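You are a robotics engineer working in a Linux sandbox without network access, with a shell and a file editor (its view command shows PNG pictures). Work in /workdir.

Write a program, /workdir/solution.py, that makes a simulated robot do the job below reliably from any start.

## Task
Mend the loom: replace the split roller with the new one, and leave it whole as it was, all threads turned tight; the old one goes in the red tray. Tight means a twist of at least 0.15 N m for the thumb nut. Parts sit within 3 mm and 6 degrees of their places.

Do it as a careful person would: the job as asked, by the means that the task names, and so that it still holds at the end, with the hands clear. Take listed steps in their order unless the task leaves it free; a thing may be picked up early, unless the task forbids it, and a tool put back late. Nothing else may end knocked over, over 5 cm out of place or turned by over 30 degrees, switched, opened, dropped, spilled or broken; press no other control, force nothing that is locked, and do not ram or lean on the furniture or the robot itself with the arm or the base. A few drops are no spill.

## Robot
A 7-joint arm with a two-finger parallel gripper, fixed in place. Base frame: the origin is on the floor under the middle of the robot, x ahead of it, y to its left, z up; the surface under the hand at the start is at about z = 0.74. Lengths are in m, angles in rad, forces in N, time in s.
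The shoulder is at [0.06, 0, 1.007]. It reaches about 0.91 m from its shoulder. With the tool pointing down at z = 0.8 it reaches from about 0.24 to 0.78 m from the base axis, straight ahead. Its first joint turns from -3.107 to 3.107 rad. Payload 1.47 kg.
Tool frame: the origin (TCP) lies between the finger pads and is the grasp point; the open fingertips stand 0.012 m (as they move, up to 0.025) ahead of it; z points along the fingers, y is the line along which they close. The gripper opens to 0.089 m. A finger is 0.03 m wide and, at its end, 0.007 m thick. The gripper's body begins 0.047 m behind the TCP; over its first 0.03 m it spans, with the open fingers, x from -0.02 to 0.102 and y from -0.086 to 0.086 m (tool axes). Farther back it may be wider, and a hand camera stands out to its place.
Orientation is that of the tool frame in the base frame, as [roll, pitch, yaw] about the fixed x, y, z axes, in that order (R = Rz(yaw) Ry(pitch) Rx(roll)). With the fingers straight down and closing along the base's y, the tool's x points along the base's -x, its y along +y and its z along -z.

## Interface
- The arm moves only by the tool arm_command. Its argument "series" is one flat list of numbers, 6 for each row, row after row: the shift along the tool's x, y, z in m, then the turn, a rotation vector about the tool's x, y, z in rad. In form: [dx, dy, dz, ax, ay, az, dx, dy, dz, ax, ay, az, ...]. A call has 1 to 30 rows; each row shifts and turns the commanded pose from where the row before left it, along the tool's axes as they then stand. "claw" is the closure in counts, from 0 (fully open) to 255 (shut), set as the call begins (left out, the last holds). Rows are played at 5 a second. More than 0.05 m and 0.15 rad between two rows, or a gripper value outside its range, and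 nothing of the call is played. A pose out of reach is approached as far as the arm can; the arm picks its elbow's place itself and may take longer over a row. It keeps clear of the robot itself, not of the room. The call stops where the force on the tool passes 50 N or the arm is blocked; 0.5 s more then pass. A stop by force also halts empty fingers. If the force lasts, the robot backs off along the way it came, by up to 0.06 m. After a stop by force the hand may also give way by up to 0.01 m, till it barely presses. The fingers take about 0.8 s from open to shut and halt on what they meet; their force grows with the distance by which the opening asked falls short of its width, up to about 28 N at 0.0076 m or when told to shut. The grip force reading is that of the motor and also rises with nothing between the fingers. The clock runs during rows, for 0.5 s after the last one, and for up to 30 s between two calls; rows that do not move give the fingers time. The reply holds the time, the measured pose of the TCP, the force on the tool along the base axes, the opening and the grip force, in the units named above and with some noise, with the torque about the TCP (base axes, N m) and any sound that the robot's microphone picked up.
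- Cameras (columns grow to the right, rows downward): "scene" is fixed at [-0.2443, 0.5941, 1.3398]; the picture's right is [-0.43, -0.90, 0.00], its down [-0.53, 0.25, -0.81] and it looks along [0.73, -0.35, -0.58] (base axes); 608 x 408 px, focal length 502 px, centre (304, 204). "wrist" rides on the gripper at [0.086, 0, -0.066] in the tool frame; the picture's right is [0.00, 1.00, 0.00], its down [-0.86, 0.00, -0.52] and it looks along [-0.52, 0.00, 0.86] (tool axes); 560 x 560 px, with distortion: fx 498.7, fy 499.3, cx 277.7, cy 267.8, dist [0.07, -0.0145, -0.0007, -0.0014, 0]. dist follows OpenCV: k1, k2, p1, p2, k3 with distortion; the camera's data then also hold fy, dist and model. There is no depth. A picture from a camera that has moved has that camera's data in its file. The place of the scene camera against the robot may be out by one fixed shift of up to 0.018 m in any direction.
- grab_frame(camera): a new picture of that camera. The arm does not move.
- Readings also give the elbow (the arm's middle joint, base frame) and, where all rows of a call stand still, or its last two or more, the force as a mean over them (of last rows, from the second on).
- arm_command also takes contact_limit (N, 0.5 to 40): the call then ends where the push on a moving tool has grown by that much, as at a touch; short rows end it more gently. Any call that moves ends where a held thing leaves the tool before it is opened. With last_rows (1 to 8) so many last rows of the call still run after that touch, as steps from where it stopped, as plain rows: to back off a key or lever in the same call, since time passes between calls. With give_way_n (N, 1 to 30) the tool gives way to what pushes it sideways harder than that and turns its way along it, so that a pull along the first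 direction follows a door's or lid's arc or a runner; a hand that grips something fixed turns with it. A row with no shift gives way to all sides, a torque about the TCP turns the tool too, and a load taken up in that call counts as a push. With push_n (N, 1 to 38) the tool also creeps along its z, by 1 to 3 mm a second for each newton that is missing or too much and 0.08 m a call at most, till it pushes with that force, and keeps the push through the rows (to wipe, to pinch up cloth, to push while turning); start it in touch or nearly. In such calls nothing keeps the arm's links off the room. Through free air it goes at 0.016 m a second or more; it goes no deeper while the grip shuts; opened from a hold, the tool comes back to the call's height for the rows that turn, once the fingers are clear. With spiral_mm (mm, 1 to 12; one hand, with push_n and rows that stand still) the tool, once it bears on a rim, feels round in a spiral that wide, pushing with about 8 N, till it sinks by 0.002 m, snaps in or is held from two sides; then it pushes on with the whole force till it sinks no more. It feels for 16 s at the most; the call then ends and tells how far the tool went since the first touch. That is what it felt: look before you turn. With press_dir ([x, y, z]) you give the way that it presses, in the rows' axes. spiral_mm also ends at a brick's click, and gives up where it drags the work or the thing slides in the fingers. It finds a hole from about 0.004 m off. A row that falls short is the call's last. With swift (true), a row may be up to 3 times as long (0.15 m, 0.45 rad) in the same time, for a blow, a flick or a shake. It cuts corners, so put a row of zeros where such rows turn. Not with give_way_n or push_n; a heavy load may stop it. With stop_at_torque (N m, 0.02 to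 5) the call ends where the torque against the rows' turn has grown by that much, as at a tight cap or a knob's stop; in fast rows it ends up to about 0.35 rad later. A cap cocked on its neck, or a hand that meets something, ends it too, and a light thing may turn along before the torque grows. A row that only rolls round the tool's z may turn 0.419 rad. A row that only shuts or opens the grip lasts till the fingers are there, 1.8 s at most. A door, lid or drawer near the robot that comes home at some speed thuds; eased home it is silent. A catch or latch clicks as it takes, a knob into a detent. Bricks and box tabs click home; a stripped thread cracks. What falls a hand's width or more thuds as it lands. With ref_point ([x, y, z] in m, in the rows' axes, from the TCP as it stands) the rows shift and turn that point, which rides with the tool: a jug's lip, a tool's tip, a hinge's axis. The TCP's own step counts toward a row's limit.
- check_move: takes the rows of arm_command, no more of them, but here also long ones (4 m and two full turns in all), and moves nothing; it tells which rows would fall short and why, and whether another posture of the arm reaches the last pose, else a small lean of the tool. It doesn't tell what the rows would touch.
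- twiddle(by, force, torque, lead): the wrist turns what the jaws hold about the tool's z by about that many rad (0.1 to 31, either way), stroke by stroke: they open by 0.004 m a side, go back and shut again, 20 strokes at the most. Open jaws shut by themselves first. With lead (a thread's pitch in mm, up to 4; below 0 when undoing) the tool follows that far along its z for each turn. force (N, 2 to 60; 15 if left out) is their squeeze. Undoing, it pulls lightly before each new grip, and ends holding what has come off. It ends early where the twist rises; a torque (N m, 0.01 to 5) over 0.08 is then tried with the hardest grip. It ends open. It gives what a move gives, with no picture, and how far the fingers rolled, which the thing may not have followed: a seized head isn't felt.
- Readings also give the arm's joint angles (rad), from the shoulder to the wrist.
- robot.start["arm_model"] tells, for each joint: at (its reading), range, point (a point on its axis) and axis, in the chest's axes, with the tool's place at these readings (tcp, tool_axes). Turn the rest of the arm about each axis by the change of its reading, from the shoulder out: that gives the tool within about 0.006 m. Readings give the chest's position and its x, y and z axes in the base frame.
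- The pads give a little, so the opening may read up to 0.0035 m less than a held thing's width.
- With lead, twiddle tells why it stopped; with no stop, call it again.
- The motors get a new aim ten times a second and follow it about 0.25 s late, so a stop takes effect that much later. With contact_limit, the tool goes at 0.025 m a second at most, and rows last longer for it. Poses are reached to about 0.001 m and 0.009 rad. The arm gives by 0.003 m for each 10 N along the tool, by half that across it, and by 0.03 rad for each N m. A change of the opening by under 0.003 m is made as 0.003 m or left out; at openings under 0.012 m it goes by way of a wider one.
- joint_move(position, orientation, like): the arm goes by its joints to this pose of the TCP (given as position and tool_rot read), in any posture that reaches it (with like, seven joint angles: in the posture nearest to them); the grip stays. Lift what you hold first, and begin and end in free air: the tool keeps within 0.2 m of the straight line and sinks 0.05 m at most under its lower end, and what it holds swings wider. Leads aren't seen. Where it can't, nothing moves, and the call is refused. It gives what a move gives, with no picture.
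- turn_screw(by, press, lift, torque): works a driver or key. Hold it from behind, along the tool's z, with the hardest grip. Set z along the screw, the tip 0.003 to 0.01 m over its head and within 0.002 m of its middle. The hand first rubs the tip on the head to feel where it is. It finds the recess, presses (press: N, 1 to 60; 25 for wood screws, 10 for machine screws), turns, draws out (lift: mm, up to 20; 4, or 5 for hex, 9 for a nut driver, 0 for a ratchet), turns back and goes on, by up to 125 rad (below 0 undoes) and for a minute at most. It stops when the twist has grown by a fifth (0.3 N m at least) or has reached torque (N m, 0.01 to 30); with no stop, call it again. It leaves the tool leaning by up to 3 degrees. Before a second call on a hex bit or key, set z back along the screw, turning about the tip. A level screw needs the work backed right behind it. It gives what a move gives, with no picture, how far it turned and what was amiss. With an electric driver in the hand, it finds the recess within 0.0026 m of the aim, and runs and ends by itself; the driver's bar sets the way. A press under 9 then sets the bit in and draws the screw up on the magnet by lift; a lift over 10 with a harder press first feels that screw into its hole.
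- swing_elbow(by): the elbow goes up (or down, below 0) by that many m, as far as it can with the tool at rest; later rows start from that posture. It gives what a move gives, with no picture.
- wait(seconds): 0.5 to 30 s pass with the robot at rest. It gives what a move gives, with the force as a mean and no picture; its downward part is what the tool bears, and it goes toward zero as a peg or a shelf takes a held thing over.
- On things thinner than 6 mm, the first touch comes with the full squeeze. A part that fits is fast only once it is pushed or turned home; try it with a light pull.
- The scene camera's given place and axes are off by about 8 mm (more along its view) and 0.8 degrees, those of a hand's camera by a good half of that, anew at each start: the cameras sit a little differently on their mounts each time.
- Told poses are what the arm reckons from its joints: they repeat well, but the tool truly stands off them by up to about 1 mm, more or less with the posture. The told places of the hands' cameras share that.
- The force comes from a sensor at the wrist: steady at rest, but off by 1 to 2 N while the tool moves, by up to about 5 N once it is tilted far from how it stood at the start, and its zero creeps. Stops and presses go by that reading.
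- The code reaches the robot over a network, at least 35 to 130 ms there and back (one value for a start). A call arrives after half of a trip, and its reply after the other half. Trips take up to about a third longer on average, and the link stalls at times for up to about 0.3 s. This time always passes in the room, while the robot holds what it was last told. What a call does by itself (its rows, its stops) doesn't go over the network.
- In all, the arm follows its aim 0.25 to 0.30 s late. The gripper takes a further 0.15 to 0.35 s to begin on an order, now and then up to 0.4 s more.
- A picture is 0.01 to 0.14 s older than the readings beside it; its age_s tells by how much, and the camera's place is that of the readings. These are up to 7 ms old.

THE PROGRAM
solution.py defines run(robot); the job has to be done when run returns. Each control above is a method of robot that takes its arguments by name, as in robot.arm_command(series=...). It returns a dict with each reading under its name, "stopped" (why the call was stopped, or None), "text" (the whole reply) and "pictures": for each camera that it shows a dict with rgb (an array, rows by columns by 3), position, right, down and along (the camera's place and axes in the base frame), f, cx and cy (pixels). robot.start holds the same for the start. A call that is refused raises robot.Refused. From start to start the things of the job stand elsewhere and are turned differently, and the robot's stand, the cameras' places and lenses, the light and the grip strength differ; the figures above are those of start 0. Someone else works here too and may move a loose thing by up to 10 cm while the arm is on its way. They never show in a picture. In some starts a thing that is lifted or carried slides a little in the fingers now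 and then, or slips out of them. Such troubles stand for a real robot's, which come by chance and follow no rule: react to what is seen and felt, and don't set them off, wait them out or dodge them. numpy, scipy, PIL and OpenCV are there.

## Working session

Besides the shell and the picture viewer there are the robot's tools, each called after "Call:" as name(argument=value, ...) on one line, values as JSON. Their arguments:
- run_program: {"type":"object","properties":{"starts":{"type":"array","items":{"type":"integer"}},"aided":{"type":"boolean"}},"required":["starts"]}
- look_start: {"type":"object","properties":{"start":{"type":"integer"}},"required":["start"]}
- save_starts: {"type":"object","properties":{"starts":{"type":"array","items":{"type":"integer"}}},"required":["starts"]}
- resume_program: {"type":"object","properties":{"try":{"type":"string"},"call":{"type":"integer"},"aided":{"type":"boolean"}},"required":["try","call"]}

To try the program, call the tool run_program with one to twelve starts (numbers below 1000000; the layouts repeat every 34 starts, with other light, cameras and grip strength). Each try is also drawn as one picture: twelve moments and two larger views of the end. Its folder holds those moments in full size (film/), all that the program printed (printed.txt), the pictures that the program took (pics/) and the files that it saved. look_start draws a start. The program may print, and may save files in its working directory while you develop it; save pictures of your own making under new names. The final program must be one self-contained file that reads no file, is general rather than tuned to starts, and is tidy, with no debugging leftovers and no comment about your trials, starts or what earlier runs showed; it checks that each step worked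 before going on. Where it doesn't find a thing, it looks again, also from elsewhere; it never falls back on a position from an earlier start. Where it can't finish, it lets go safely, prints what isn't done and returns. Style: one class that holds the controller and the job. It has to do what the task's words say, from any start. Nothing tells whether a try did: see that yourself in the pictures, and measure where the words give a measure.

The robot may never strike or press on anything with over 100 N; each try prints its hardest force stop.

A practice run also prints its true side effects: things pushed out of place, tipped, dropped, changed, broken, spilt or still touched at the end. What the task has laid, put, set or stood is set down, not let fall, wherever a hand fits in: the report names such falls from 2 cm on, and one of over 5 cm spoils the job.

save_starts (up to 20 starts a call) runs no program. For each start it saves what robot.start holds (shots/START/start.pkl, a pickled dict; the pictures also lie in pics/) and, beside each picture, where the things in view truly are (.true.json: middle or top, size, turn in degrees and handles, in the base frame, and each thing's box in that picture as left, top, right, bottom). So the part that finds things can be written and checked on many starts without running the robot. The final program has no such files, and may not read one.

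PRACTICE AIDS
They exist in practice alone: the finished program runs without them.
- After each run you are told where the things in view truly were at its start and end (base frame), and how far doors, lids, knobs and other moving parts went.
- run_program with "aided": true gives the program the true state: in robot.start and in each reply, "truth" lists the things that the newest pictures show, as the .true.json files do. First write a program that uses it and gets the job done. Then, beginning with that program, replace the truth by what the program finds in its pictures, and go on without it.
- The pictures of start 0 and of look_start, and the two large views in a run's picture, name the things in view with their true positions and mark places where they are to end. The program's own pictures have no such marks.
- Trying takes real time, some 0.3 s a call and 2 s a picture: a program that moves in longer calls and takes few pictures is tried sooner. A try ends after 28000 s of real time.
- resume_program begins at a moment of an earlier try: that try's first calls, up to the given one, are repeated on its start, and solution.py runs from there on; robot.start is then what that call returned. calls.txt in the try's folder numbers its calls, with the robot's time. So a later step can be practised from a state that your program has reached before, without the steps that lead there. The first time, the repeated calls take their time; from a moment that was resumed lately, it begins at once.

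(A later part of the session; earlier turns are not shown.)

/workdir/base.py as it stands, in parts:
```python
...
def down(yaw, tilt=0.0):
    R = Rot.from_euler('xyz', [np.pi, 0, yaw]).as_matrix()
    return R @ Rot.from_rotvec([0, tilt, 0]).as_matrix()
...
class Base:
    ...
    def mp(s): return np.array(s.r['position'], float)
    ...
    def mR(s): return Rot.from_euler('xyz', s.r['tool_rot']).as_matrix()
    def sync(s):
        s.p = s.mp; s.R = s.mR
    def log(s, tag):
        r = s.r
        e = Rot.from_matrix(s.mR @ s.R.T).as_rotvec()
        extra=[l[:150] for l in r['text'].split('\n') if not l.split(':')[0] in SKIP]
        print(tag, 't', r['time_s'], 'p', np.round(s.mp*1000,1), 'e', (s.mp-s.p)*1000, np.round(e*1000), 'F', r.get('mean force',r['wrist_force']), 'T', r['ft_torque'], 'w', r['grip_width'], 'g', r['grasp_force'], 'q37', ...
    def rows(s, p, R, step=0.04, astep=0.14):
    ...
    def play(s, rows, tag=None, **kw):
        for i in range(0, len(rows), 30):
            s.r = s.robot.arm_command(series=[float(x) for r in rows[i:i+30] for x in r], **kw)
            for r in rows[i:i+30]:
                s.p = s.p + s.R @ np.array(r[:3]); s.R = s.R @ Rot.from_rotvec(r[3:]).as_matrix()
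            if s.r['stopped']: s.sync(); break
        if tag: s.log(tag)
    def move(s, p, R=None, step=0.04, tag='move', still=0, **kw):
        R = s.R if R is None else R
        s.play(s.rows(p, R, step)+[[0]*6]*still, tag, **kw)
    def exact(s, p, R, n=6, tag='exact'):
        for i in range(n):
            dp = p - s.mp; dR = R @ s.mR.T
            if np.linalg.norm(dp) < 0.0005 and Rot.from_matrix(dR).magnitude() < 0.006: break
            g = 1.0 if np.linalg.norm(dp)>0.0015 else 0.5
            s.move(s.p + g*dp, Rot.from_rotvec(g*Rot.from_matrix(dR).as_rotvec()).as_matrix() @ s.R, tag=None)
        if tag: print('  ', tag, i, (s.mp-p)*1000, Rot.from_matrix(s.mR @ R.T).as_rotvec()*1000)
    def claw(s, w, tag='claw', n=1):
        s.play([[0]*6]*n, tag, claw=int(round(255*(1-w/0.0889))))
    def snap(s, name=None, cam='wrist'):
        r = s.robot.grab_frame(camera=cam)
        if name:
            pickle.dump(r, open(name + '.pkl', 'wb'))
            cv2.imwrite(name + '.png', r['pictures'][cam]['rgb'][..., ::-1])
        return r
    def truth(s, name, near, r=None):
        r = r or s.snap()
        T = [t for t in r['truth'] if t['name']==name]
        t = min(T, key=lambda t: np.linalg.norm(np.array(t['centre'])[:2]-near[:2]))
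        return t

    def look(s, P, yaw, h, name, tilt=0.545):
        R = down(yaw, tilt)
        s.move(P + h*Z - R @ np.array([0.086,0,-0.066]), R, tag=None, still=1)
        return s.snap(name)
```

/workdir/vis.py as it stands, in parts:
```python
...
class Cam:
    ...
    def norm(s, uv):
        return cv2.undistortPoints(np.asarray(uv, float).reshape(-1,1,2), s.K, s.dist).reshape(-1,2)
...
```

View /workdir/view/a.png

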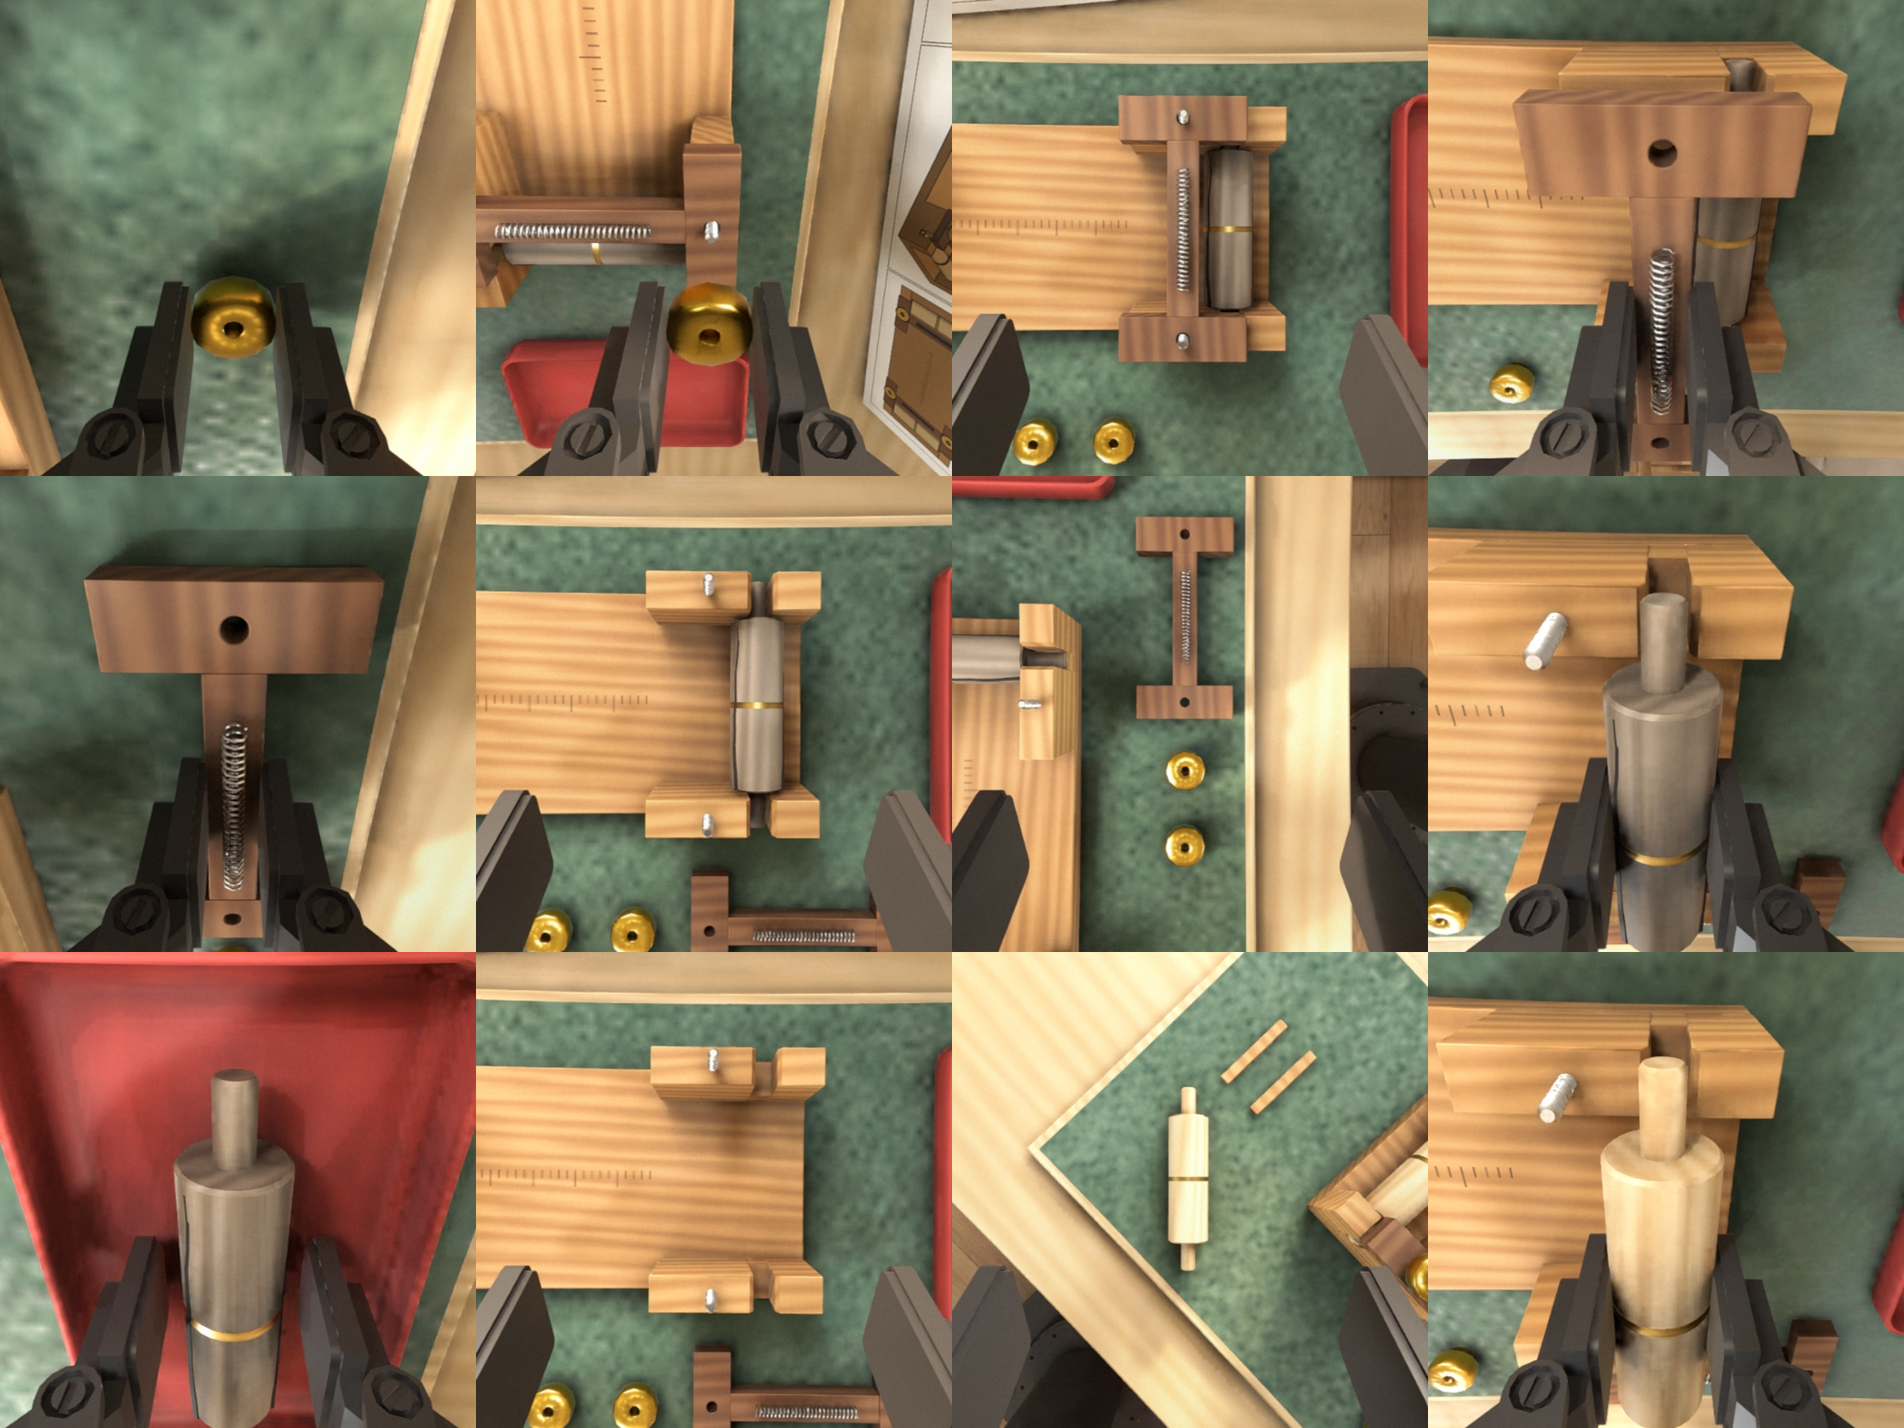

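```bash
cd /workdir; python3 - <<'E'
s=open('base.py').read()
s=s.replace("""            if s.r['stopped']: s.sync(); break
""","""            if s.r['stopped'] or 'push_n' in kw or 'give_way_n' in kw: s.sync(); break
            if np.linalg.norm(s.r['wrist_force'])<2.5: s.p = s.p + 0.5*(s.mp-s.p)
""")
s=s.replace("l[:150] for l","l[:(30 if 'changed by as much' in l else 300)] for l")
s=s.replace("'g', r['grasp_force'], 'q37', r['joint angles'][2], r['joint angles'][6], ","")
s=s.replace("'e', (s.mp-s.p)*1000, np.round(e*1000), ","")
s=s.replace("""            g = 1.0 if np.linalg.norm(dp)>0.0015 else 0.5
            s.move(s.p + g*dp, Rot.from_rotvec(g*Rot.from_matrix(dR).as_rotvec()).as_matrix() @ s.R, tag=None)""","""            s.R = Rot.from_rotvec(0.5*Rot.from_matrix(s.mR@s.R.T).as_rotvec()).as_matrix() @ s.R
            s.move(p, R, tag=None)""")
open('base.py','w').write(s)
E
cat > ex6.py <<'E'
def run(robot):
    b = Base(robot)
    c = np.array([0.4488, 0.3775, 0]); a = np.radians(-45)
    U = np.array([np.cos(a), np.sin(a), 0]); V = np.array([-np.sin(a), np.cos(a), 0])
    W = lambda u, v, z: c + u*U + v*V + z*Z
    RU = down(np.radians(-45)); RV = down(np.radians(45))
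    def tr(n,P):
        t=b.truth(n,P); d=np.array(t['centre'])-c; print('     ',n,np.array([d@U,d@V,d[2]])*1000,t['yaw'],t['tilt'])
    def take(P, R, w, name):
        b.move(np.r_[P[:2], max(b.p[2],0.9)], R, tag=None, claw=int(255*(1-w/0.0889))); b.move(P+0.03*Z, R, tag=None); b.exact(P+0.03*Z,R)
        b.move(P, R, step=0.005, contact_limit=5, tag='take'); b.snap(name+'_pre'); b.claw(0); b.snap(name+'_grip')
    for du,dv in ((0,0.002),(0,0.0),(0.0025,-0.002),(0,-0.002)):
        P=W(0.12+du,dv,0.808)
        b.move(P+0.04*Z,RV,tag=None); b.exact(P+0.04*Z,RV); tr('roller',P)
        b.move(P-0.003*Z,step=0.002,contact_limit=4,tag='roller %s %s'%(du,dv)); tr('roller',P)
        if (du,dv)!=(0,-0.002): b.move(np.r_[b.p[:2],0.848],step=0.01,tag=None)
    b.claw(0.04); b.move(np.r_[b.p[:2],0.9],step=0.02); tr('roller',P)
    take(np.array([0.459,0.1752,0.7785]), RU, 0.03, 'bar')
    b.move(np.r_[b.p[:2],0.9],tag=None); b.snap('bar_up')
    b.move(W(0.094,0,0.9),RV,tag=None)
    for du,dv in ((0,0),(0.001,0),(0,0.001),(0,-0.001),(0,0.002),(0.0015,0.002)):
        P=W(0.094+du,dv,0.8405)
        b.move(P+0.026*Z,RV,tag=None); b.exact(P+0.026*Z,RV); tr('spring bar',P)
        if du==dv==0: b.snap('bar_over')
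        b.move(P-0.003*Z,step=0.002,contact_limit=4,tag='bar %s %s'%(du,dv)); tr('spring bar',P)
        if du!=0.0015: b.move(np.r_[b.p[:2],0.867],step=0.005,tag=None)
    if b.mp[2]>0.845:
        b.play([[0]*6]*10,'spiral',push_n=6,spiral_mm=4); tr('spring bar',P)
        b.move(np.r_[b.p[:2],0.837],step=0.002,contact_limit=4,tag='bar'); tr('spring bar',P)
    b.claw(0.03); b.move(np.r_[b.p[:2],0.9],step=0.02); tr('spring bar',P)
    b.claw(0.0889,None); b.look(W(0.094,0,0.826), np.radians(45), 0.2, 'barback')
    take(np.array([0.353,0.281,0.7845]), RU, 0.04, 'nut')
    b.move(np.r_[b.p[:2],0.9],tag=None); b.snap('nut_up')
    b.move(W(0.094,-0.055,0.9),tag=None)
E
cat base.py ex6.py > solution.py
```

```text
(no output)
```

Call:
resume_program(try="007_start0", call=145, aided=true)

```text
start 0: the program ran to its end; ended at 395 s after 133 calls; force stops 0; side effects: loom nut b1 is still touched; picture: runs/008_start0/film.png
truly, at the start (base frame, m): roller middle [0.364, 0.463, 0.793], turned 45.0 degrees; spring bar middle [0.383, 0.445, 0.823], turned -45.0 degrees; roller middle [0.212, 0.455, 0.766], turned -89.0 degrees; spring bar middle [0.515, 0.312, 0.823], turned -45.0 degrees; thumb nut middle [0.344, 0.406, 0.834], turned -45.0 degrees; thumb nut middle [0.421, 0.484, 0.834], turned -45.0 degrees; thumb nut middle [0.477, 0.273, 0.834], turned -45.0 degrees; thumb nut middle [0.554, 0.351, 0.834], turned -45.0 degrees; split roller middle [0.534, 0.294, 0.793], turned 45.0 degrees; scrap tray top [0.643, 0.177, 0.756], turned -45.0 degrees; loom frame middle [0.449, 0.378, 0.793], turned -45.0 degrees; green project board middle [0.438, 0.339, 0.748], turned -45.0 degrees; leaflet middle [0.695, 0.491, 0.873], turned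 -39.0 degrees; red tray middle [0.643, 0.177, 0.763], turned -45.0 degrees
truly, at the end (base frame, m): roller middle [0.354, 0.475, 0.793], turned 45.0 degrees; spring bar middle [0.372, 0.457, 0.823], turned -45.0 degrees; roller middle [0.212, 0.455, 0.766], turned -89.0 degrees; spring bar middle [0.515, 0.316, 0.839], turned -45.0 degrees; thumb nut middle [0.333, 0.418, 0.834], turned -45.0 degrees; thumb nut middle [0.411, 0.495, 0.834], turned -45.0 degrees; thumb nut middle [0.476, 0.272, 0.875], turned 138.0 degrees; thumb nut middle [0.388, 0.246, 0.76], turned 138.0 degrees; split roller middle [0.524, 0.307, 0.793], turned 45.0 degrees; green project board middle [0.438, 0.339, 0.748], turned -45.0 degrees; loom frame middle [0.438, 0.39, 0.793], turned -45.0 degrees; red tray middle [0.644, 0.177, 0.763], turned -45.0 degrees; leaflet middle [0.695, 0.491, 0.873], turned -39.0 degrees
0.43  0.2 ] [ 6.08  1.83 -1.39]
      spring bar [ 73.33  -0.92 885.  ] -45.0 13
bar 0 0 t 326.4 p [511.2 311.5 838.1] F [0.4, 0.5, -9.4] T [-0.84, -0.66, 0.0] w 0.0484 
      spring bar [ 74.03  -1.63 854.  ] -45.0 5
   exact 5 [-3.58 -0.22  1.1 ] [-0.99  3.25 -0.4 ]
      spring bar [ 74.03  -1.63 885.  ] -45.0 11
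bar 0.001 0 t 337.4 p [511.4 310.8 838.3] F [0.5, 0.4, -9.1] T [-0.78, -0.64, -0.07] w 0.048 
      spring bar [ 75.45  -1.63 854.  ] -45.0 3
   exact 5 [-3.28 -0.04  4.5 ] [17.44 20.17 -5.42]
      spring bar [ 93.13  -0.92 863.  ] -43.0 64
bar 0 0.001 t 346.9 p [513.7 311.3 864.1] F [0.4, 0.3, 0.2] T [-0.04, 0.09, -0.01] w 0.0208 ['stopped in row 6: the force on']
      spring bar [ 93.13  -0.92 856.  ] -43.0 64
   exact 5 [-0.06 -0.32 -0.5 ] [-1.13 -6.78 -1.41]
      spring bar [ 94.54  -0.92 858.  ] -42.0 62
bar 0 -0.001 t 355.0 p [514.3 310.3 862. ] F [1.1, -0.6, 0.2] T [-0.09, 0.1, 0.05] w 0.0208 ['stopped in row 6: the force on']
      spring bar [ 94.54  -0.92 854.  ] -43.0 61
   exact 3 [-0.28  0.05 -0.2 ] [ 0.29  0.29 -1.4 ]
      spring bar [ 94.54   1.91 858.  ] -43.0 62
bar 0 0.002 t 361.0 p [517.7 313.  860.8] F [0.5, 0.0, -0.1] T [-0.06, 0.1, 0.0] w 0.0208 ['stopped in row 6: the force on']
      spring bar [ 95.95   3.32 853.  ] -43.0 62
   exact 5 [-0.04 -0.19 -0.2 ] [ 1.   -8.9   1.58]
      spring bar [ 97.37   1.91 858.  ] -42.0 62
bar 0.0015 0.002 t 369.4 p [518.1 310.6 859.7] F [0.8, -0.8, 0.3] T [-0.11, 0.09, 0.05] w 0.0208 ['stopped in row 6: the force on']
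      spring bar [ 97.37   1.91 852.  ] -42.0 62
spiral t 373.3 p [520.6 309.9 853.1] F [1.35, -1.36, 4.87] T [0.0, 0.05, -0.04] w 0.0208 ['the tool went since the first touch: [0.0018, -0.0009, -0.0051]', 'stopped in row 10: it sank and bears again, or is held from two sides; the commanded pose is now the measured one']
      spring bar [100.2    3.32 845.  ] -44.0 61
bar t 374.6 p [520.8 309.9 853.1] F [0.6, -0.3, 0.5] T [-0.01, 0.08, -0.04] w 0.0208 ['stopped in row 3: the force on']
      spring bar [100.2    3.32 845.  ] -44.0 61
claw t 375.8 p [520.7 310.  853.1] F [0.53, -0.04, 0.14] T [0.02, 0.06, -0.01] w 0.0296 
move t 377.0 p [520.9 309.7 899.6] F [0.6, 0.1, 0.0] T [-0.02, 0.08, -0.01] w 0.0296 
      spring bar [ 90.3    3.32 839.  ] -45.0 32
   exact 5 [0.2 0.2 0. ] [-1.83 -1.    0.4 ]
take t 390.7 p [353.5 280.8 784.5] F [0.8, -0.2, 0.1] T [0.02, 0.11, 0.0] w 0.0404 
claw t 392.2 p [353.5 280.9 784.7] F [0.69, -0.02, 0.47] T [0.03, 0.11, -0.01] w 0.026
```

```bash
cd /workdir; cut -c1-400 $(ls -d runs/* | tail -1)/printed.txt | head -36
```

```text
   exact 1 [-0.07  0.34  0.3 ] [-0.29  2.54 -1.4 ]
      roller [-120.42    0.49  793.  ] 45.0 9
roller 0 0.002 t 259.2 p [535.  294.  804.2] F [0.8, -0.1, 0.1] T [0.01, 0.12, 0.0] w 0.0888 
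      roller [-120.42    0.49  793.  ] 45.0 9
   exact 0 [ 0.15 -0.45 -0.  ] [-0.29  2.54 -1.4 ]
      roller [-120.42    0.49  793.  ] 45.0 9
roller 0 0.0 t 266.7 p [533.2 292.3 803.4] F [0.9, 0.0, 0.1] T [0.0, 0.13, 0.0] w 0.0888 
      roller [-120.42    0.49  793.  ] 45.0 9
   exact 5 [0.39 0.13 1.2 ] [ 5.22 -6.09 -4.4 ]
      roller [-120.42    0.49  793.  ] 45.0 9
roller 0.0025 -0.002 t 278.9 p [534.  289.5 803.8] F [1.0, 0.2, 0.0] T [-0.03, 0.14, 0.0] w 0.0888 
      roller [-120.42    0.49  793.  ] 45.0 9
   exact 2 [0.16 0.37 0.1 ] [-2.54 -2.54  3.6 ]
      roller [-120.42    0.49  793.  ] 45.0 9
roller 0 -0.002 t 287.9 p [532.1 291.6 803.8] F [0.9, 0.0, -0.1] T [0.0, 0.13, 0.0] w 0.0888 
      roller [-120.42    0.49  793.  ] 45.0 9
claw t 293.6 p [530.2 294.8 805.2] F [-3.04, 3.22, 1.9] T [-0.24, -0.05, -0.11] w 0.0456 
move t 295.8 p [532.  291.4 896.4] F [1.0, 0.4, -9.7] T [-0.71, -0.68, -0.28] w 0.0508 
      roller [-103.45   -0.92  835.  ] 45.0 21
   exact 5 [ 1.9 -0.4  0.7] [ 0.42 -0.42  0.4 ]
take t 306.5 p [460.9 174.8 808.9] F [1.4, -1.2, -2.1] T [-0.47, 0.61, -0.06] w 0.0452 ['stopped in row 2: the force on']
claw t 312.1 p [460.3 175.2 808.8] F [3.29, -0.06, -1.75] T [-0.49, 0.56, -0.22] w 0.0456 
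   exact 5 [-3.57 -0.43  0.2 ] [ 6.08  1.83 -1.39]
      spring bar [ 73.33  -0.92 885.  ] -45.0 13
bar 0 0 t 326.4 p [511.2 311.5 838.1] F [0.4, 0.5, -9.4] T [-0.84, -0.66, 0.0] w 0.0484 
      spring bar [ 74.03  -1.63 854.  ] -45.0 5
   exact 5 [-3.58 -0.22  1.1 ] [-0.99  3.25 -0.4 ]
      spring bar [ 74.03  -1.63 885.  ] -45.0 11
bar 0.001 0 t 337.4 p [511.4 310.8 838.3] F [0.5, 0.4, -9.1] T [-0.78, -0.64, -0.07] w 0.048 
      spring bar [ 75.45  -1.63 854.  ] -45.0 3
   exact 5 [-3.28 -0.04  4.5 ] [17.44 20.17 -5.42]
      spring bar [ 93.13  -0.92 863.  ] -43.0 64
bar 0 0.001 t 346.9 p [513.7 311.3 864.1] F [0.4, 0.3, 0.2] T [-0.04, 0.09, -0.01] w 0.0208 ['stopped in row 6: the force on']
      spring bar [ 93.13  -0.92 856.  ] -43.0 64
   exact 5 [-0.06 -0.32 -0.5 ] [-1.13 -6.78 -1.41]
      spring bar [ 94.54  -0.92 858.  ] -42.0 62
```

```bash
cd /workdir; tail -2 runs/007_start0/calls.txt; sed -i 's/    b = Base(robot)\n//' ex6.py; python3 - <<'E'
s=open('ex6.py').read()
s=s.replace("    b = Base(robot)\n","    b = Base(robot)\n    assert 0.026<b.r['grip_width']<0.029\n")
open('ex6.py','w').write(s)
E
cat base.py ex6.py > solution.py
```

```text
215 338.8 s arm_command
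216 338.8 s grab_frame
```

Call:
resume_program(try="007_start0", call=216, aided=true)

```text
start 0: the program ran to its end; ended at 445 s after 100 calls; force stops 0; side effects: loom nut b1 is still touched; picture: runs/009_start0/film.png
truly, at the start (base frame, m): roller middle [0.364, 0.463, 0.793], turned 45.0 degrees; spring bar middle [0.383, 0.445, 0.823], turned -45.0 degrees; roller middle [0.212, 0.455, 0.766], turned -89.0 degrees; spring bar middle [0.515, 0.312, 0.823], turned -45.0 degrees; thumb nut middle [0.344, 0.406, 0.834], turned -45.0 degrees; thumb nut middle [0.421, 0.484, 0.834], turned -45.0 degrees; thumb nut middle [0.477, 0.273, 0.834], turned -45.0 degrees; thumb nut middle [0.554, 0.351, 0.834], turned -45.0 degrees; split roller middle [0.534, 0.294, 0.793], turned 45.0 degrees; scrap tray top [0.643, 0.177, 0.756], turned -45.0 degrees; loom frame middle [0.449, 0.378, 0.793], turned -45.0 degrees; green project board middle [0.438, 0.339, 0.748], turned -45.0 degrees; leaflet middle [0.695, 0.491, 0.873], turned -39.0 degrees; red tray middle [0.643, 0.177, 0.763], turned -45.0 degrees
truly, at the end (base frame, m): roller middle [0.364, 0.463, 0.793], turned 45.0 degrees; spring bar middle [0.383, 0.444, 0.823], turned -45.0 degrees; roller middle [0.533, 0.292, 0.793], turned -135.0 degrees; spring bar middle [0.515, 0.311, 0.823], turned -46.0 degrees; thumb nut middle [0.344, 0.405, 0.834], turned -45.0 degrees; thumb nut middle [0.422, 0.482, 0.834], turned -45.0 degrees; thumb nut middle [0.476, 0.272, 0.875], turned 142.0 degrees; thumb nut middle [0.388, 0.246, 0.76], turned 138.0 degrees; split roller middle [0.642, 0.175, 0.77], turned 45.0 degrees; loom frame middle [0.449, 0.377, 0.793], turned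 -45.0 degrees; green project board middle [0.438, 0.339, 0.748], turned -45.0 degrees; red tray middle [0.644, 0.177, 0.763], turned -45.0 degrees; leaflet middle [0.695, 0.491, 0.873], turned -39.0 degrees
   spring bar [ 93.13  -0.92 849.  ] -45.0 0
bar 0 0 t 391.9 p [514.9 311.  841. ] F [0.7, 0.0, 0.8] T [-0.05, 0.12, 0.0] w 0.0159 ['stopped in row 15: the force o']
      spring bar [ 93.83  -1.63 823.  ] -45.0 0
   exact 0 [-0.28 -0.02 -0.1 ] [0.42 0.42 0.6 ]
      spring bar [ 94.54  -0.92 849.  ] -45.0 0
bar 0.001 0 t 398.6 p [515.7 310.5 841.1] F [0.7, -0.1, 0.9] T [-0.02, 0.12, -0.01] w 0.0159 ['stopped in row 15: the force o']
      spring bar [ 94.54  -0.92 823.  ] -45.0 0
   exact 0 [ 0.22 -0.04 -0.3 ] [0.42 0.42 0.6 ]
      spring bar [ 94.54   0.49 849.  ] -45.0 0
bar 0 0.001 t 405.2 p [516.3 311.7 841. ] F [0.4, 0.1, 0.4] T [-0.03, 0.08, 0.0] w 0.0159 ['stopped in row 15: the force o']
      spring bar [ 94.54   0.49 823.  ] -45.0 0
   exact 1 [ 0.04 -0.12  0.  ] [ 1.83 -0.99  0.6 ]
      spring bar [ 93.83  -1.63 849.  ] -45.0 0
bar 0 -0.001 t 413.2 p [515.  310.3 841.1] F [0.5, -0.3, 1.0] T [0.11, 0.03, 0.0] w 0.0159 ['stopped in row 15: the force o']
      spring bar [ 94.54  -0.92 823.  ] -45.0 0
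   exact 0 [-0.18  0.25  0.2 ] [-5.37  0.29 -0.39]
      spring bar [ 93.83   1.2  849.  ] -45.0 0
bar 0 0.002 t 417.3 p [516.7 312.6 862.2] F [0.6, 0.0, 0.6] T [0.02, 0.07, -0.01] w 0.0159 ['stopped in row 4: the force on']
      spring bar [ 93.83   1.2  844.  ] -45.0 0
   exact 0 [ 0.36 -0.09  0.  ] [ 3.12 -3.96 -0.4 ]
      spring bar [ 95.25   1.2  848.  ] -45.0 0
bar 0.0015 0.002 t 420.6 p [518.  311.6 862.1] F [0.6, -0.2, 1.0] T [-0.04, 0.18, -0.02] w 0.0159 ['stopped in row 5: the force on']
      spring bar [ 95.25   1.2  844.  ] -45.0 0
spiral t 426.3 p [515.6 311.7 841. ] F [0.3, -0.38, 3.61] T [0.06, 0.1, -0.01] w 0.0159 ['the tool went since the first touch: [-0.0026, -0.0002, -0.021]', 'stopped in row 10: it sank and bears again, or is held from two sides; the commanded pose is now the measured one']
      spring bar [ 93.83  -0.21 823.  ] -46.0 0
bar t 427.6 p [515.7 311.8 841. ] F [0.9, -0.2, 0.1] T [0.03, 0.13, 0.0] w 0.0159 ['stopped in row 3: the force on']
      spring bar [ 93.83  -0.21 823.  ] -46.0 0
claw t 428.9 p [515.7 311.7 840.9] F [0.85, -0.25, 0.28] T [0.02, 0.12, 0.0] w 0.03 
move t 430.0 p [515.7 311.7 900.9] F [0.5, -0.1, 0.0] T [0.02, 0.08, -0.01] w 0.03 
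      spring bar [ 93.83  -0.21 823.  ] -46.0 0
   exact 2 [ 0.4 -0.2 -0.2] [ 1.13 -1.13  0.4 ]
take t 440.9 p [353.3 281.  784.5] F [0.6, -0.1, 0.3] T [0.01, 0.08, 0.0] w 0.0404 
claw t 442.4 p [353.2 281.  784.7] F [0.75, -0.16, 0.4] T [0.04, 0.1, 0.0] w 0.026
```

```bash
cd /workdir; cut -c1-400 $(ls -d runs/* | tail -1)/printed.txt | head -32; tail -1 $(ls -d runs/* | tail -1)/calls.txt
```

```text
   exact 0 [-0.27 -0.16 -0.1 ] [-4.66  2.41 -0.39]
      roller [120.     3.32 829.  ] -135.0 9
roller 0 0.002 t 340.4 p [536.1 294.4 845. ] F [0.4, -0.2, 1.0] T [0.0, 0.05, -0.01] w 0.0276 ['stopped in row 5: the force on']
      roller [120.7    4.03 826.  ] -135.0 9
   exact 0 [-0.25 -0.25 -0.1 ] [-3.25  1.   -0.4 ]
      roller [120.     0.49 829.  ] -135.0 9
roller 0 0.0 t 346.7 p [533.5 292.7 812.4] F [0.4, -0.3, 0.6] T [0.01, 0.05, -0.02] w 0.0276 ['stopped in row 20: the force o']
      roller [120.7   1.2 793. ] -135.0 9
   exact 0 [-0.11  0.13  0.1 ] [-3.25  1.   -0.4 ]
      roller [122.82  -0.92 829.  ] -135.0 9
roller 0.0025 -0.002 t 351.7 p [533.5 290.4 832.4] F [-0.5, 0.6, 0.5] T [0.01, 0.08, 0.01] w 0.0276 ['stopped in row 11: the force o']
      roller [122.12  -0.21 813.  ] -135.0 9
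   exact 5 [ 0.26  0.47 -0.  ] [-3.95  1.7  -0.39]
      roller [119.29  -0.21 829.  ] -135.0 9
roller 0 -0.002 t 362.8 p [532.5 291.5 812.3] F [0.9, 0.1, 0.4] T [0.01, 0.05, -0.01] w 0.0276 ['stopped in row 20: the force o']
      roller [120.7   -0.21 793.  ] -135.0 9
claw t 364.1 p [532.5 291.4 812.3] F [0.7, 0.1, 0.25] T [-0.03, 0.06, 0.0] w 0.0404 
move t 365.7 p [532.1 291.1 899.8] F [0.6, -0.5, 0.3] T [0.07, 0.09, 0.0] w 0.0404 
      roller [120.7   -0.21 793.  ] -135.0 9
   exact 5 [0.6 0.4 0.1] [-3.82 -6.08  0.4 ]
take t 376.6 p [458.9 174.4 779. ] F [0.6, 0.0, 0.1] T [-0.01, 0.08, -0.01] w 0.0304 
claw t 377.9 p [458.9 174.6 779. ] F [0.75, 0.19, 0.17] T [-0.05, 0.1, -0.01] w 0.0159 
   exact 5 [-0.27  0.17  0.  ] [ 1.83 -0.99  0.6 ]
      spring bar [ 93.13  -0.92 849.  ] -45.0 0
bar 0 0 t 391.9 p [514.9 311.  841. ] F [0.7, 0.0, 0.8] T [-0.05, 0.12, 0.0] w 0.0159 ['stopped in row 15: the force o']
      spring bar [ 93.83  -1.63 823.  ] -45.0 0
   exact 0 [-0.28 -0.02 -0.1 ] [0.42 0.42 0.6 ]
      spring bar [ 94.54  -0.92 849.  ] -45.0 0
bar 0.001 0 t 398.6 p [515.7 310.5 841.1] F [0.7, -0.1, 0.9] T [-0.02, 0.12, -0.01] w 0.0159 ['stopped in row 15: the force o']
      spring bar [ 94.54  -0.92 823.  ] -45.0 0
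   exact 0 [ 0.22 -0.04 -0.3 ] [0.42 0.42 0.6 ]
      spring bar [ 94.54   0.49 849.  ] -45.0 0
316 445.4 s arm_command
```

```bash
cd /workdir; cat > ex7.py <<'E'
def run(robot):
    b = Base(robot)
    assert 0.025<b.r['grip_width']<0.027
    c = np.array([0.4488, 0.3772, 0]); a = np.radians(-45)
    U = np.array([np.cos(a), np.sin(a), 0]); V = np.array([-np.sin(a), np.cos(a), 0])
    W = lambda u, v, z: c + u*U + v*V + z*Z
    RU = down(np.radians(-45)); RV = down(np.radians(45))
    def tr(n,P):
        t=b.truth(n,P); d=np.array(t['centre'])-c; print('     ',n,np.array([d@U,d@V,d[2]])*1000,t['yaw'],t['tilt'])
    for du,dv in ((0,0),(0.001,0),(-0.001,0),(0.002,0),(0,0.002),(0.003,0.001)):
        P=W(0.094+du,-0.055+dv,0.859)
        b.move(P+0.014*Z,RU,tag=None,step=0.01); b.exact(P+0.014*Z,RU,tag=None)
        b.move(P,step=0.001,contact_limit=3,tag='nut %s %s'%(du,dv)); tr('thumb nut',P)
    b.play([[0]*6]*10,'spiral',push_n=4,spiral_mm=4); tr('thumb nut',P)
    b.claw(0.035); tr('thumb nut',P)
    P=W(0.094,-0.055,b.mp[2]); b.move(P,down(np.radians(135)),tag=None); b.exact(P,b.R)
    for k in range(16):
        b.claw(0,None)
        n=8 if k<11 else 30
        z=b.mp[2]
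        b.play([[0,0,0.0005/n,0,0,np.pi/n]]*n,'turn',stop_at_torque=0.2)
        st=b.r['stopped']
        if k<2 or k>10: tr('thumb nut',P)
        if k==1:
            b.play([[0,0,-0.0015,0,0,0]]+[[0]*6]*3,'pull');b.play([[0,0,0.0015,0,0,0]])
        if st: break
        b.play([[0]*6],claw=155)
        P[2]-=0.0005
        b.move(P,down(np.radians(45)),tag=None); b.move(P,down(np.radians(135)),tag=None)
    b.play([[0]*6]*3,'hold')
    for k in range(6):
        b.play([[0,0,0,0,0,0.02]]+[[0]*6]*2,'more'); tr('thumb nut',P)
        if abs(b.r['ft_torque'][2])>0.35: break
    b.claw(0.04); b.move(b.p+0.05*Z); b.snap('end')
E
cat base.py ex7.py > solution.py
```

```text
(no output)
```

Call:
resume_program(try="009_start0", call=316, aided=true)

```text
start 0: the program ran to its end; ended at 642 s after 119 calls; force stops 0; side effects: none; picture: runs/010_start0/film.png
truly, at the start (base frame, m): roller middle [0.364, 0.463, 0.793], turned 45.0 degrees; spring bar middle [0.383, 0.445, 0.823], turned -45.0 degrees; roller middle [0.212, 0.455, 0.766], turned -89.0 degrees; spring bar middle [0.515, 0.312, 0.823], turned -45.0 degrees; thumb nut middle [0.344, 0.406, 0.834], turned -45.0 degrees; thumb nut middle [0.421, 0.484, 0.834], turned -45.0 degrees; thumb nut middle [0.477, 0.273, 0.834], turned -45.0 degrees; thumb nut middle [0.554, 0.351, 0.834], turned -45.0 degrees; split roller middle [0.534, 0.294, 0.793], turned 45.0 degrees; scrap tray top [0.643, 0.177, 0.756], turned -45.0 degrees; loom frame middle [0.449, 0.378, 0.793], turned -45.0 degrees; green project board middle [0.438, 0.339, 0.748], turned -45.0 degrees; leaflet middle [0.695, 0.491, 0.873], turned -39.0 degrees; red tray middle [0.643, 0.177, 0.763], turned -45.0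 degrees
truly, at the end (base frame, m): roller middle [0.364, 0.463, 0.793], turned 45.0 degrees; spring bar middle [0.383, 0.444, 0.823], turned -45.0 degrees; roller middle [0.532, 0.291, 0.793], turned -135.0 degrees; spring bar middle [0.514, 0.31, 0.823], turned -45.0 degrees; thumb nut middle [0.344, 0.405, 0.834], turned -45.0 degrees; thumb nut middle [0.422, 0.483, 0.834], turned -45.0 degrees; thumb nut middle [0.476, 0.272, 0.834], turned 115.0 degrees; thumb nut middle [0.388, 0.246, 0.76], turned 138.0 degrees; split roller middle [0.642, 0.175, 0.77], turned 45.0 degrees; scrap tray top [0.644, 0.177, 0.756], turned -45.0 degrees; loom frame middle [0.449, 0.377, 0.793], turned -45.0 degrees; green project board middle [0.438, 0.34, 0.748], turned -45.0 degrees; red tray middle [0.644, 0.177, 0.763], turned -45.0 degrees; leaflet middle [0.695, 0.491, 0.873], turned -39.0 degrees
 F [2.5, -5.1, 1.0] T [0.0, 0.07, 0.0] w 0.026 
      thumb nut [ 94.33 -57.28 839.  ] -41.0 0
turn t 506.3 p [476.7 270.2 863.1] F [1.1, -4.8, 1.3] T [0.0, 0.05, 0.02] w 0.026 
      thumb nut [ 93.62 -56.57 839.  ] 139.0 0
pull t 507.7 p [476.7 270.3 863.1] F [1.98, -4.18, 0.37] T [0.04, -0.06, -0.02] w 0.026 
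turn t 519.2 p [476.2 271.2 862.9] F [0.4, -3.4, 3.5] T [0.01, 0.06, 0.02] w 0.026 
turn t 530.4 p [476.4 271.5 861.5] F [1.8, -2.4, 0.6] T [0.0, 0.07, 0.01] w 0.026 
turn t 540.9 p [476.6 271.5 861.9] F [0.8, -0.4, 0.8] T [-0.02, 0.06, -0.02] w 0.026 
turn t 551.6 p [476.3 272.  861.5] F [0.1, 0.0, 2.9] T [0.02, 0.08, 0.01] w 0.026 
turn t 562.4 p [476.4 272.  860.3] F [0.6, 0.5, 0.6] T [0.01, 0.08, 0.02] w 0.026 
turn t 573.0 p [476.6 271.9 861.2] F [0.4, -0.2, 3.2] T [-0.07, 0.15, 0.0] w 0.026 
turn t 583.3 p [476.5 271.7 860.2] F [0.7, 0.0, 0.7] T [-0.07, 0.13, -0.03] w 0.026 
turn t 593.9 p [476.5 272.  859.3] F [0.5, 0.1, 0.8] T [0.14, 0.03, -0.03] w 0.026 
turn t 604.5 p [476.5 271.8 858.8] F [0.0, -0.5, 3.1] T [-0.02, 0.12, -0.04] w 0.026 
turn t 619.6 p [475.9 272.2 857.9] F [0.6, 0.2, 0.6] T [-0.01, 0.07, 0.03] w 0.026 
      thumb nut [ 93.62 -55.15 834.  ] 137.0 0
turn t 631.2 p [476.4 271.9 857.9] F [0.5, 0.2, 0.5] T [-0.03, 0.08, -0.16] w 0.024 ['stopped in row 8: the torque grew by the amount asked; the commanded pose is now the measured one']
      thumb nut [ 93.62 -55.15 834.  ] 120.0 0
hold t 632.5 p [476.4 271.9 857.9] F [0.62, 0.19, 0.43] T [0.05, 0.15, -0.09] w 0.024 
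more t 633.6 p [476.4 271.9 857.9] F [0.61, -0.04, 0.61] T [-0.05, 0.01, 0.11] w 0.024 
      thumb nut [ 93.62 -55.15 834.  ] 120.0 0
more t 634.9 p [476.4 271.9 857.9] F [0.71, -0.14, 0.46] T [-0.01, 0.08, 0.22] w 0.024 
      thumb nut [ 93.62 -55.15 834.  ] 119.0 0
more t 636.1 p [476.4 271.9 857.9] F [0.61, -0.07, 0.53] T [0.07, 0.1, 0.07] w 0.024 
      thumb nut [ 93.62 -55.15 834.  ] 118.0 0
more t 637.4 p [476.3 271.9 857.9] F [0.55, -0.09, 0.51] T [0.04, 0.11, 0.21] w 0.024 
      thumb nut [ 93.62 -55.15 834.  ] 117.0 0
more t 638.6 p [476.3 271.9 857.9] F [0.55, -0.01, 0.52] T [0.0, 0.08, 0.15] w 0.024 
      thumb nut [ 93.62 -55.15 834.  ] 116.0 0
more t 639.9 p [476.3 271.9 857.9] F [0.53, 0.12, 0.56] T [-0.09, 0.01, 0.21] w 0.024 
      thumb nut [ 93.62 -55.15 834.  ] 115.0 0
claw t 641.3 p [476.4 271.8 857.7] F [0.44, 0.17, 0.52] T [0.01, 0.05, -0.01] w 0.0404 
move t 642.3 p [475.6 271.5 907. ] F [0.5, -0.2, -0.3] T [0.01, 0.07, 0.0] w 0.0404
```

```bash
cd /workdir; cut -c1-300 $(ls -d runs/* | tail -1)/printed.txt | head -28; tail -1 $(ls -d runs/* | tail -1)/calls.txt
```

```text
nut 0 0 t 449.1 p [476.6 271.7 864.9] F [0.5, -0.3, 0.3] T [0.01, 0.09, -0.01] w 0.026 ['stopped in row 10: the force o']
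      thumb nut [ 94.33 -55.86 840.  ] 138.0 0
nut 0.001 0 t 452.9 p [476.5 271.1 864.8] F [0.3, -0.3, 0.3] T [0.04, 0.05, 0.0] w 0.026 ['stopped in row 11: the force o']
      thumb nut [ 94.33 -55.86 840.  ] 138.0 0
nut -0.001 0 t 456.4 p [475.9 272.3 865. ] F [0.2, -1.2, -0.5] T [0.01, 0.11, 0.0] w 0.026 ['stopped in row 10: the force o']
      thumb nut [ 92.91 -55.86 840.  ] 138.0 0
nut 0.002 0 t 461.1 p [477.8 270.5 868.1] F [0.5, -0.1, 0.7] T [0.01, 0.09, 0.0] w 0.026 ['stopped in row 8: the force on']
      thumb nut [ 95.74 -55.86 843.  ] 138.0 1
nut 0 0.002 t 465.6 p [478.2 273.5 867.9] F [0.5, -0.1, 0.6] T [0.01, 0.09, -0.01] w 0.026 ['stopped in row 8: the force on']
      thumb nut [ 94.33 -53.03 843.  ] 138.0 1
nut 0.003 0.001 t 472.5 p [479.  270.6 867.9] F [0.7, -0.1, 0.7] T [0.0, 0.12, 0.0] w 0.026 ['stopped in row 8: the force on']
      thumb nut [ 96.45 -55.15 843.  ] 138.0 1
spiral t 482.3 p [475.7 269.1 864.5] F [0.06, -0.45, 3.74] T [0.0, 0.05, -0.02] w 0.026 ['the tool went since the first touch: [-0.0035, -0.0013, -0.0033]', 'stopped in row 10: it sank and bears again, or is held from two sides; the commanded pose is now the measured one']
      thumb nut [ 95.04 -57.98 840.  ] 139.0 0
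claw t 484.0 p [475.6 269.  864.5] F [0.73, -0.14, 0.59] T [0.01, 0.1, -0.01] w 0.0348 
      thumb nut [ 95.04 -57.98 840.  ] 139.0 0
   exact 3 [0.12 0.16 0.4 ] [-1.   -3.25 -1.19]
turn t 495.2 p [477.  269.  863.8] F [2.5, -5.1, 1.0] T [0.0, 0.07, 0.0] w 0.026 
      thumb nut [ 94.33 -57.28 839.  ] -41.0 0
turn t 506.3 p [476.7 270.2 863.1] F [1.1, -4.8, 1.3] T [0.0, 0.05, 0.02] w 0.026 
      thumb nut [ 93.62 -56.57 839.  ] 139.0 0
pull t 507.7 p [476.7 270.3 863.1] F [1.98, -4.18, 0.37] T [0.04, -0.06, -0.02] w 0.026 
turn t 519.2 p [476.2 271.2 862.9] F [0.4, -3.4, 3.5] T [0.01, 0.06, 0.02] w 0.026 
turn t 530.4 p [476.4 271.5 861.5] F [1.8, -2.4, 0.6] T [0.0, 0.07, 0.01] w 0.026 
turn t 540.9 p [476.6 271.5 861.9] F [0.8, -0.4, 0.8] T [-0.02, 0.06, -0.02] w 0.026 
turn t 551.6 p [476.3 272.  861.5] F [0.1, 0.0, 2.9] T [0.02, 0.08, 0.01] w 0.026 
turn t 562.4 p [476.4 272.  860.3] F [0.6, 0.5, 0.6] T [0.01, 0.08, 0.02] w 0.026 
turn t 573.0 p [476.6 271.9 861.2] F [0.4, -0.2, 3.2] T [-0.07, 0.15, 0.0] w 0.026 
435 642.4 s grab_frame
```

```bash
cd /workdir; grep -n " 63[0-3]\.\| 619\.\| 62[0-9]\." runs/010_start0/calls.txt | head -20; cat > ex8.py <<'E'
def run(robot):
    b = Base(robot)
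    print(b.r['time_s'], b.r['grip_width'])
    c = np.array([0.4488, 0.3772, 0]); a = np.radians(-45)
    U = np.array([np.cos(a), np.sin(a), 0]); V = np.array([-np.sin(a), np.cos(a), 0])
    W = lambda u, v, z: c + u*U + v*V + z*Z
    def probe(P, n, step):
        for k in range(n):
            b.play([[0,0,0,0,0,step]]); T=[b.r['ft_torque'][2]]; w=[b.r['grip_width']]
            for i in range(4):
                b.r=robot.wait(seconds=0.5); T.append(b.r['ft_torque'][2]); w.append(b.r['grip_width'])
            r=b.snap(); t=b.truth('thumb nut',P,r); l=b.truth('spring bar',P,r)
            print(k,'tool',round(np.degrees(b.r['tool_rot'][2]),1),'nut',t['yaw'],'bar',l['yaw'],l['centre'],T,min(w),max(w),[x for x in b.r['text'].split('\n') if 'sound' in x])
            if abs(np.median(T))>0.45: break
    P=b.mp
    b.claw(0); probe(P, 22, 0.05)
    b.claw(0.04); b.move(b.p+0.05*Z); 
    P=W(-0.094,-0.055,0.8585); R=down(np.radians(45))
    b.move(P+0.05*Z,R); b.move(P); b.exact(P,R); b.claw(0); probe(P,6,0.04); probe(P,22,-0.05)
E
cat base.py ex8.py > solution.py
```

```text
412:412 619.6 s arm_command
413:413 619.7 s grab_frame
414:414 620.9 s arm_command
415:415 623.9 s arm_command
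416:416 626.9 s arm_command
417:417 628.3 s arm_command
418:418 631.2 s arm_command
419:419 631.2 s grab_frame
420:420 632.5 s arm_command
421:421 633.6 s arm_command
422:422 633.7 s grab_frame
```

Call:
resume_program(try="010_start0", call=416, aided=true)

```text
start 0: the program ran to its end; ended at 893 s after 310 calls; force stops 0; side effects: loom nut a1 is still touched; picture: runs/011_start0/film.png
truly, at the start (base frame, m): roller middle [0.364, 0.463, 0.793], turned 45.0 degrees; spring bar middle [0.383, 0.445, 0.823], turned -45.0 degrees; roller middle [0.212, 0.455, 0.766], turned -89.0 degrees; spring bar middle [0.515, 0.312, 0.823], turned -45.0 degrees; thumb nut middle [0.344, 0.406, 0.834], turned -45.0 degrees; thumb nut middle [0.421, 0.484, 0.834], turned -45.0 degrees; thumb nut middle [0.477, 0.273, 0.834], turned -45.0 degrees; thumb nut middle [0.554, 0.351, 0.834], turned -45.0 degrees; split roller middle [0.534, 0.294, 0.793], turned 45.0 degrees; scrap tray top [0.643, 0.177, 0.756], turned -45.0 degrees; loom frame middle [0.449, 0.378, 0.793], turned -45.0 degrees; green project board middle [0.438, 0.339, 0.748], turned -45.0 degrees; leaflet middle [0.695, 0.491, 0.873], turned -39.0 degrees; red tray middle [0.643, 0.177, 0.763], turned -45.0 degrees
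truly, at the end (base frame, m): roller middle [0.364, 0.463, 0.793], turned 44.0 degrees; spring bar middle [0.383, 0.444, 0.823], turned -46.0 degrees; roller middle [0.531, 0.29, 0.793], turned -136.0 degrees; spring bar middle [0.513, 0.31, 0.823], turned -46.0 degrees; thumb nut middle [0.343, 0.406, 0.834], turned 4.0 degrees; thumb nut middle [0.422, 0.483, 0.834], turned -45.0 degrees; thumb nut middle [0.475, 0.271, 0.834], turned 105.0 degrees; thumb nut middle [0.388, 0.246, 0.76], turned 138.0 degrees; split roller middle [0.642, 0.175, 0.77], turned 45.0 degrees; scrap tray top [0.643, 0.177, 0.756], turned -45.0 degrees; loom frame middle [0.449, 0.377, 0.793], turned -46.0 degrees; green project board middle [0.438, 0.34, 0.748], turned -45.0 degrees; leaflet middle [0.695, 0.491, 0.873], turned -39.0 degrees; red tray middle [0.643, 0.177, 0.763], turned -45.0 degrees
, -0.01, 0.0, 0.0] 0.026 0.026 []
4 tool 33.6 nut -56.0 bar -46.0 [0.383, 0.444, 0.823] [0.14, 0.05, 0.05, 0.05, 0.04] 0.026 0.026 []
5 tool 31.3 nut -59.0 bar -46.0 [0.383, 0.444, 0.823] [0.19, 0.05, 0.03, 0.01, 0.03] 0.026 0.026 []
0 tool 33.8 nut -56.0 bar -46.0 [0.383, 0.444, 0.823] [-0.1, 0.01, -0.05, -0.02, -0.02] 0.026 0.026 []
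1 tool 37.0 nut -53.0 bar -46.0 [0.383, 0.444, 0.823] [-0.06, -0.03, -0.03, 0.0, -0.03] 0.026 0.026 []
2 tool 39.6 nut -50.0 bar -46.0 [0.383, 0.444, 0.823] [-0.05, -0.01, -0.02, -0.01, -0.02] 0.026 0.026 []
3 tool 42.6 nut -47.0 bar -46.0 [0.383, 0.444, 0.823] [-0.05, -0.03, -0.02, -0.02, -0.02] 0.026 0.026 []
4 tool 45.3 nut -45.0 bar -46.0 [0.383, 0.444, 0.823] [-0.04, -0.02, -0.01, -0.01, -0.02] 0.026 0.026 []
5 tool 48.3 nut -42.0 bar -46.0 [0.383, 0.444, 0.823] [-0.04, -0.02, -0.02, -0.02, -0.01] 0.026 0.026 []
6 tool 51.4 nut -39.0 bar -46.0 [0.383, 0.444, 0.823] [-0.02, 0.0, 0.0, 0.0, 0.0] 0.026 0.026 []
7 tool 54.1 nut -36.0 bar -46.0 [0.383, 0.444, 0.823] [-0.03, -0.02, -0.02, -0.02, -0.02] 0.026 0.026 []
8 tool 57.1 nut -33.0 bar -46.0 [0.383, 0.444, 0.823] [0.0, 0.0, 0.01, 0.0, -0.01] 0.026 0.026 []
9 tool 60.0 nut -30.0 bar -46.0 [0.383, 0.444, 0.823] [-0.03, -0.02, -0.01, 0.0, 0.01] 0.026 0.026 []
10 tool 62.5 nut -27.0 bar -46.0 [0.383, 0.444, 0.823] [-0.01, 0.01, 0.0, 0.0, 0.0] 0.026 0.026 []
11 tool 65.4 nut -25.0 bar -46.0 [0.383, 0.444, 0.823] [-0.02, -0.02, -0.02, -0.01, -0.01] 0.026 0.026 []
12 tool 68.5 nut -21.0 bar -46.0 [0.383, 0.444, 0.823] [-0.02, -0.01, -0.01, -0.01, -0.01] 0.026 0.026 []
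13 tool 71.1 nut -19.0 bar -46.0 [0.383, 0.444, 0.823] [-0.03, -0.03, -0.03, -0.03, -0.03] 0.026 0.026 []
14 tool 73.9 nut -16.0 bar -46.0 [0.383, 0.444, 0.823] [0.0, 0.01, 0.02, 0.02, 0.01] 0.026 0.026 []
15 tool 76.9 nut -13.0 bar -46.0 [0.383, 0.444, 0.823] [-0.02, -0.01, -0.02, -0.02, -0.01] 0.026 0.026 []
16 tool 79.8 nut -10.0 bar -46.0 [0.383, 0.444, 0.823] [-0.03, -0.02, -0.02, -0.03, -0.02] 0.026 0.026 []
17 tool 82.7 nut -7.0 bar -46.0 [0.383, 0.444, 0.823] [-0.03, -0.03, -0.03, -0.03, -0.03] 0.026 0.026 []
18 tool 85.6 nut -4.0 bar -46.0 [0.383, 0.444, 0.823] [-0.03, -0.03, -0.03, -0.03, -0.03] 0.026 0.026 []
19 tool 88.7 nut -1.0 bar -46.0 [0.383, 0.444, 0.823] [-0.02, -0.02, -0.03, -0.03, -0.03] 0.026 0.026 []
20 tool 91.5 nut 1.0 bar -46.0 [0.383, 0.444, 0.823] [-0.02, 0.0, 0.0, 0.0, 0.0] 0.026 0.026 []
21 tool 94.1 nut 4.0 bar -46.0 [0.383, 0.444, 0.823] [-0.02, 0.0, 0.0, 0.0, -0.01] 0.026 0.026 []
```

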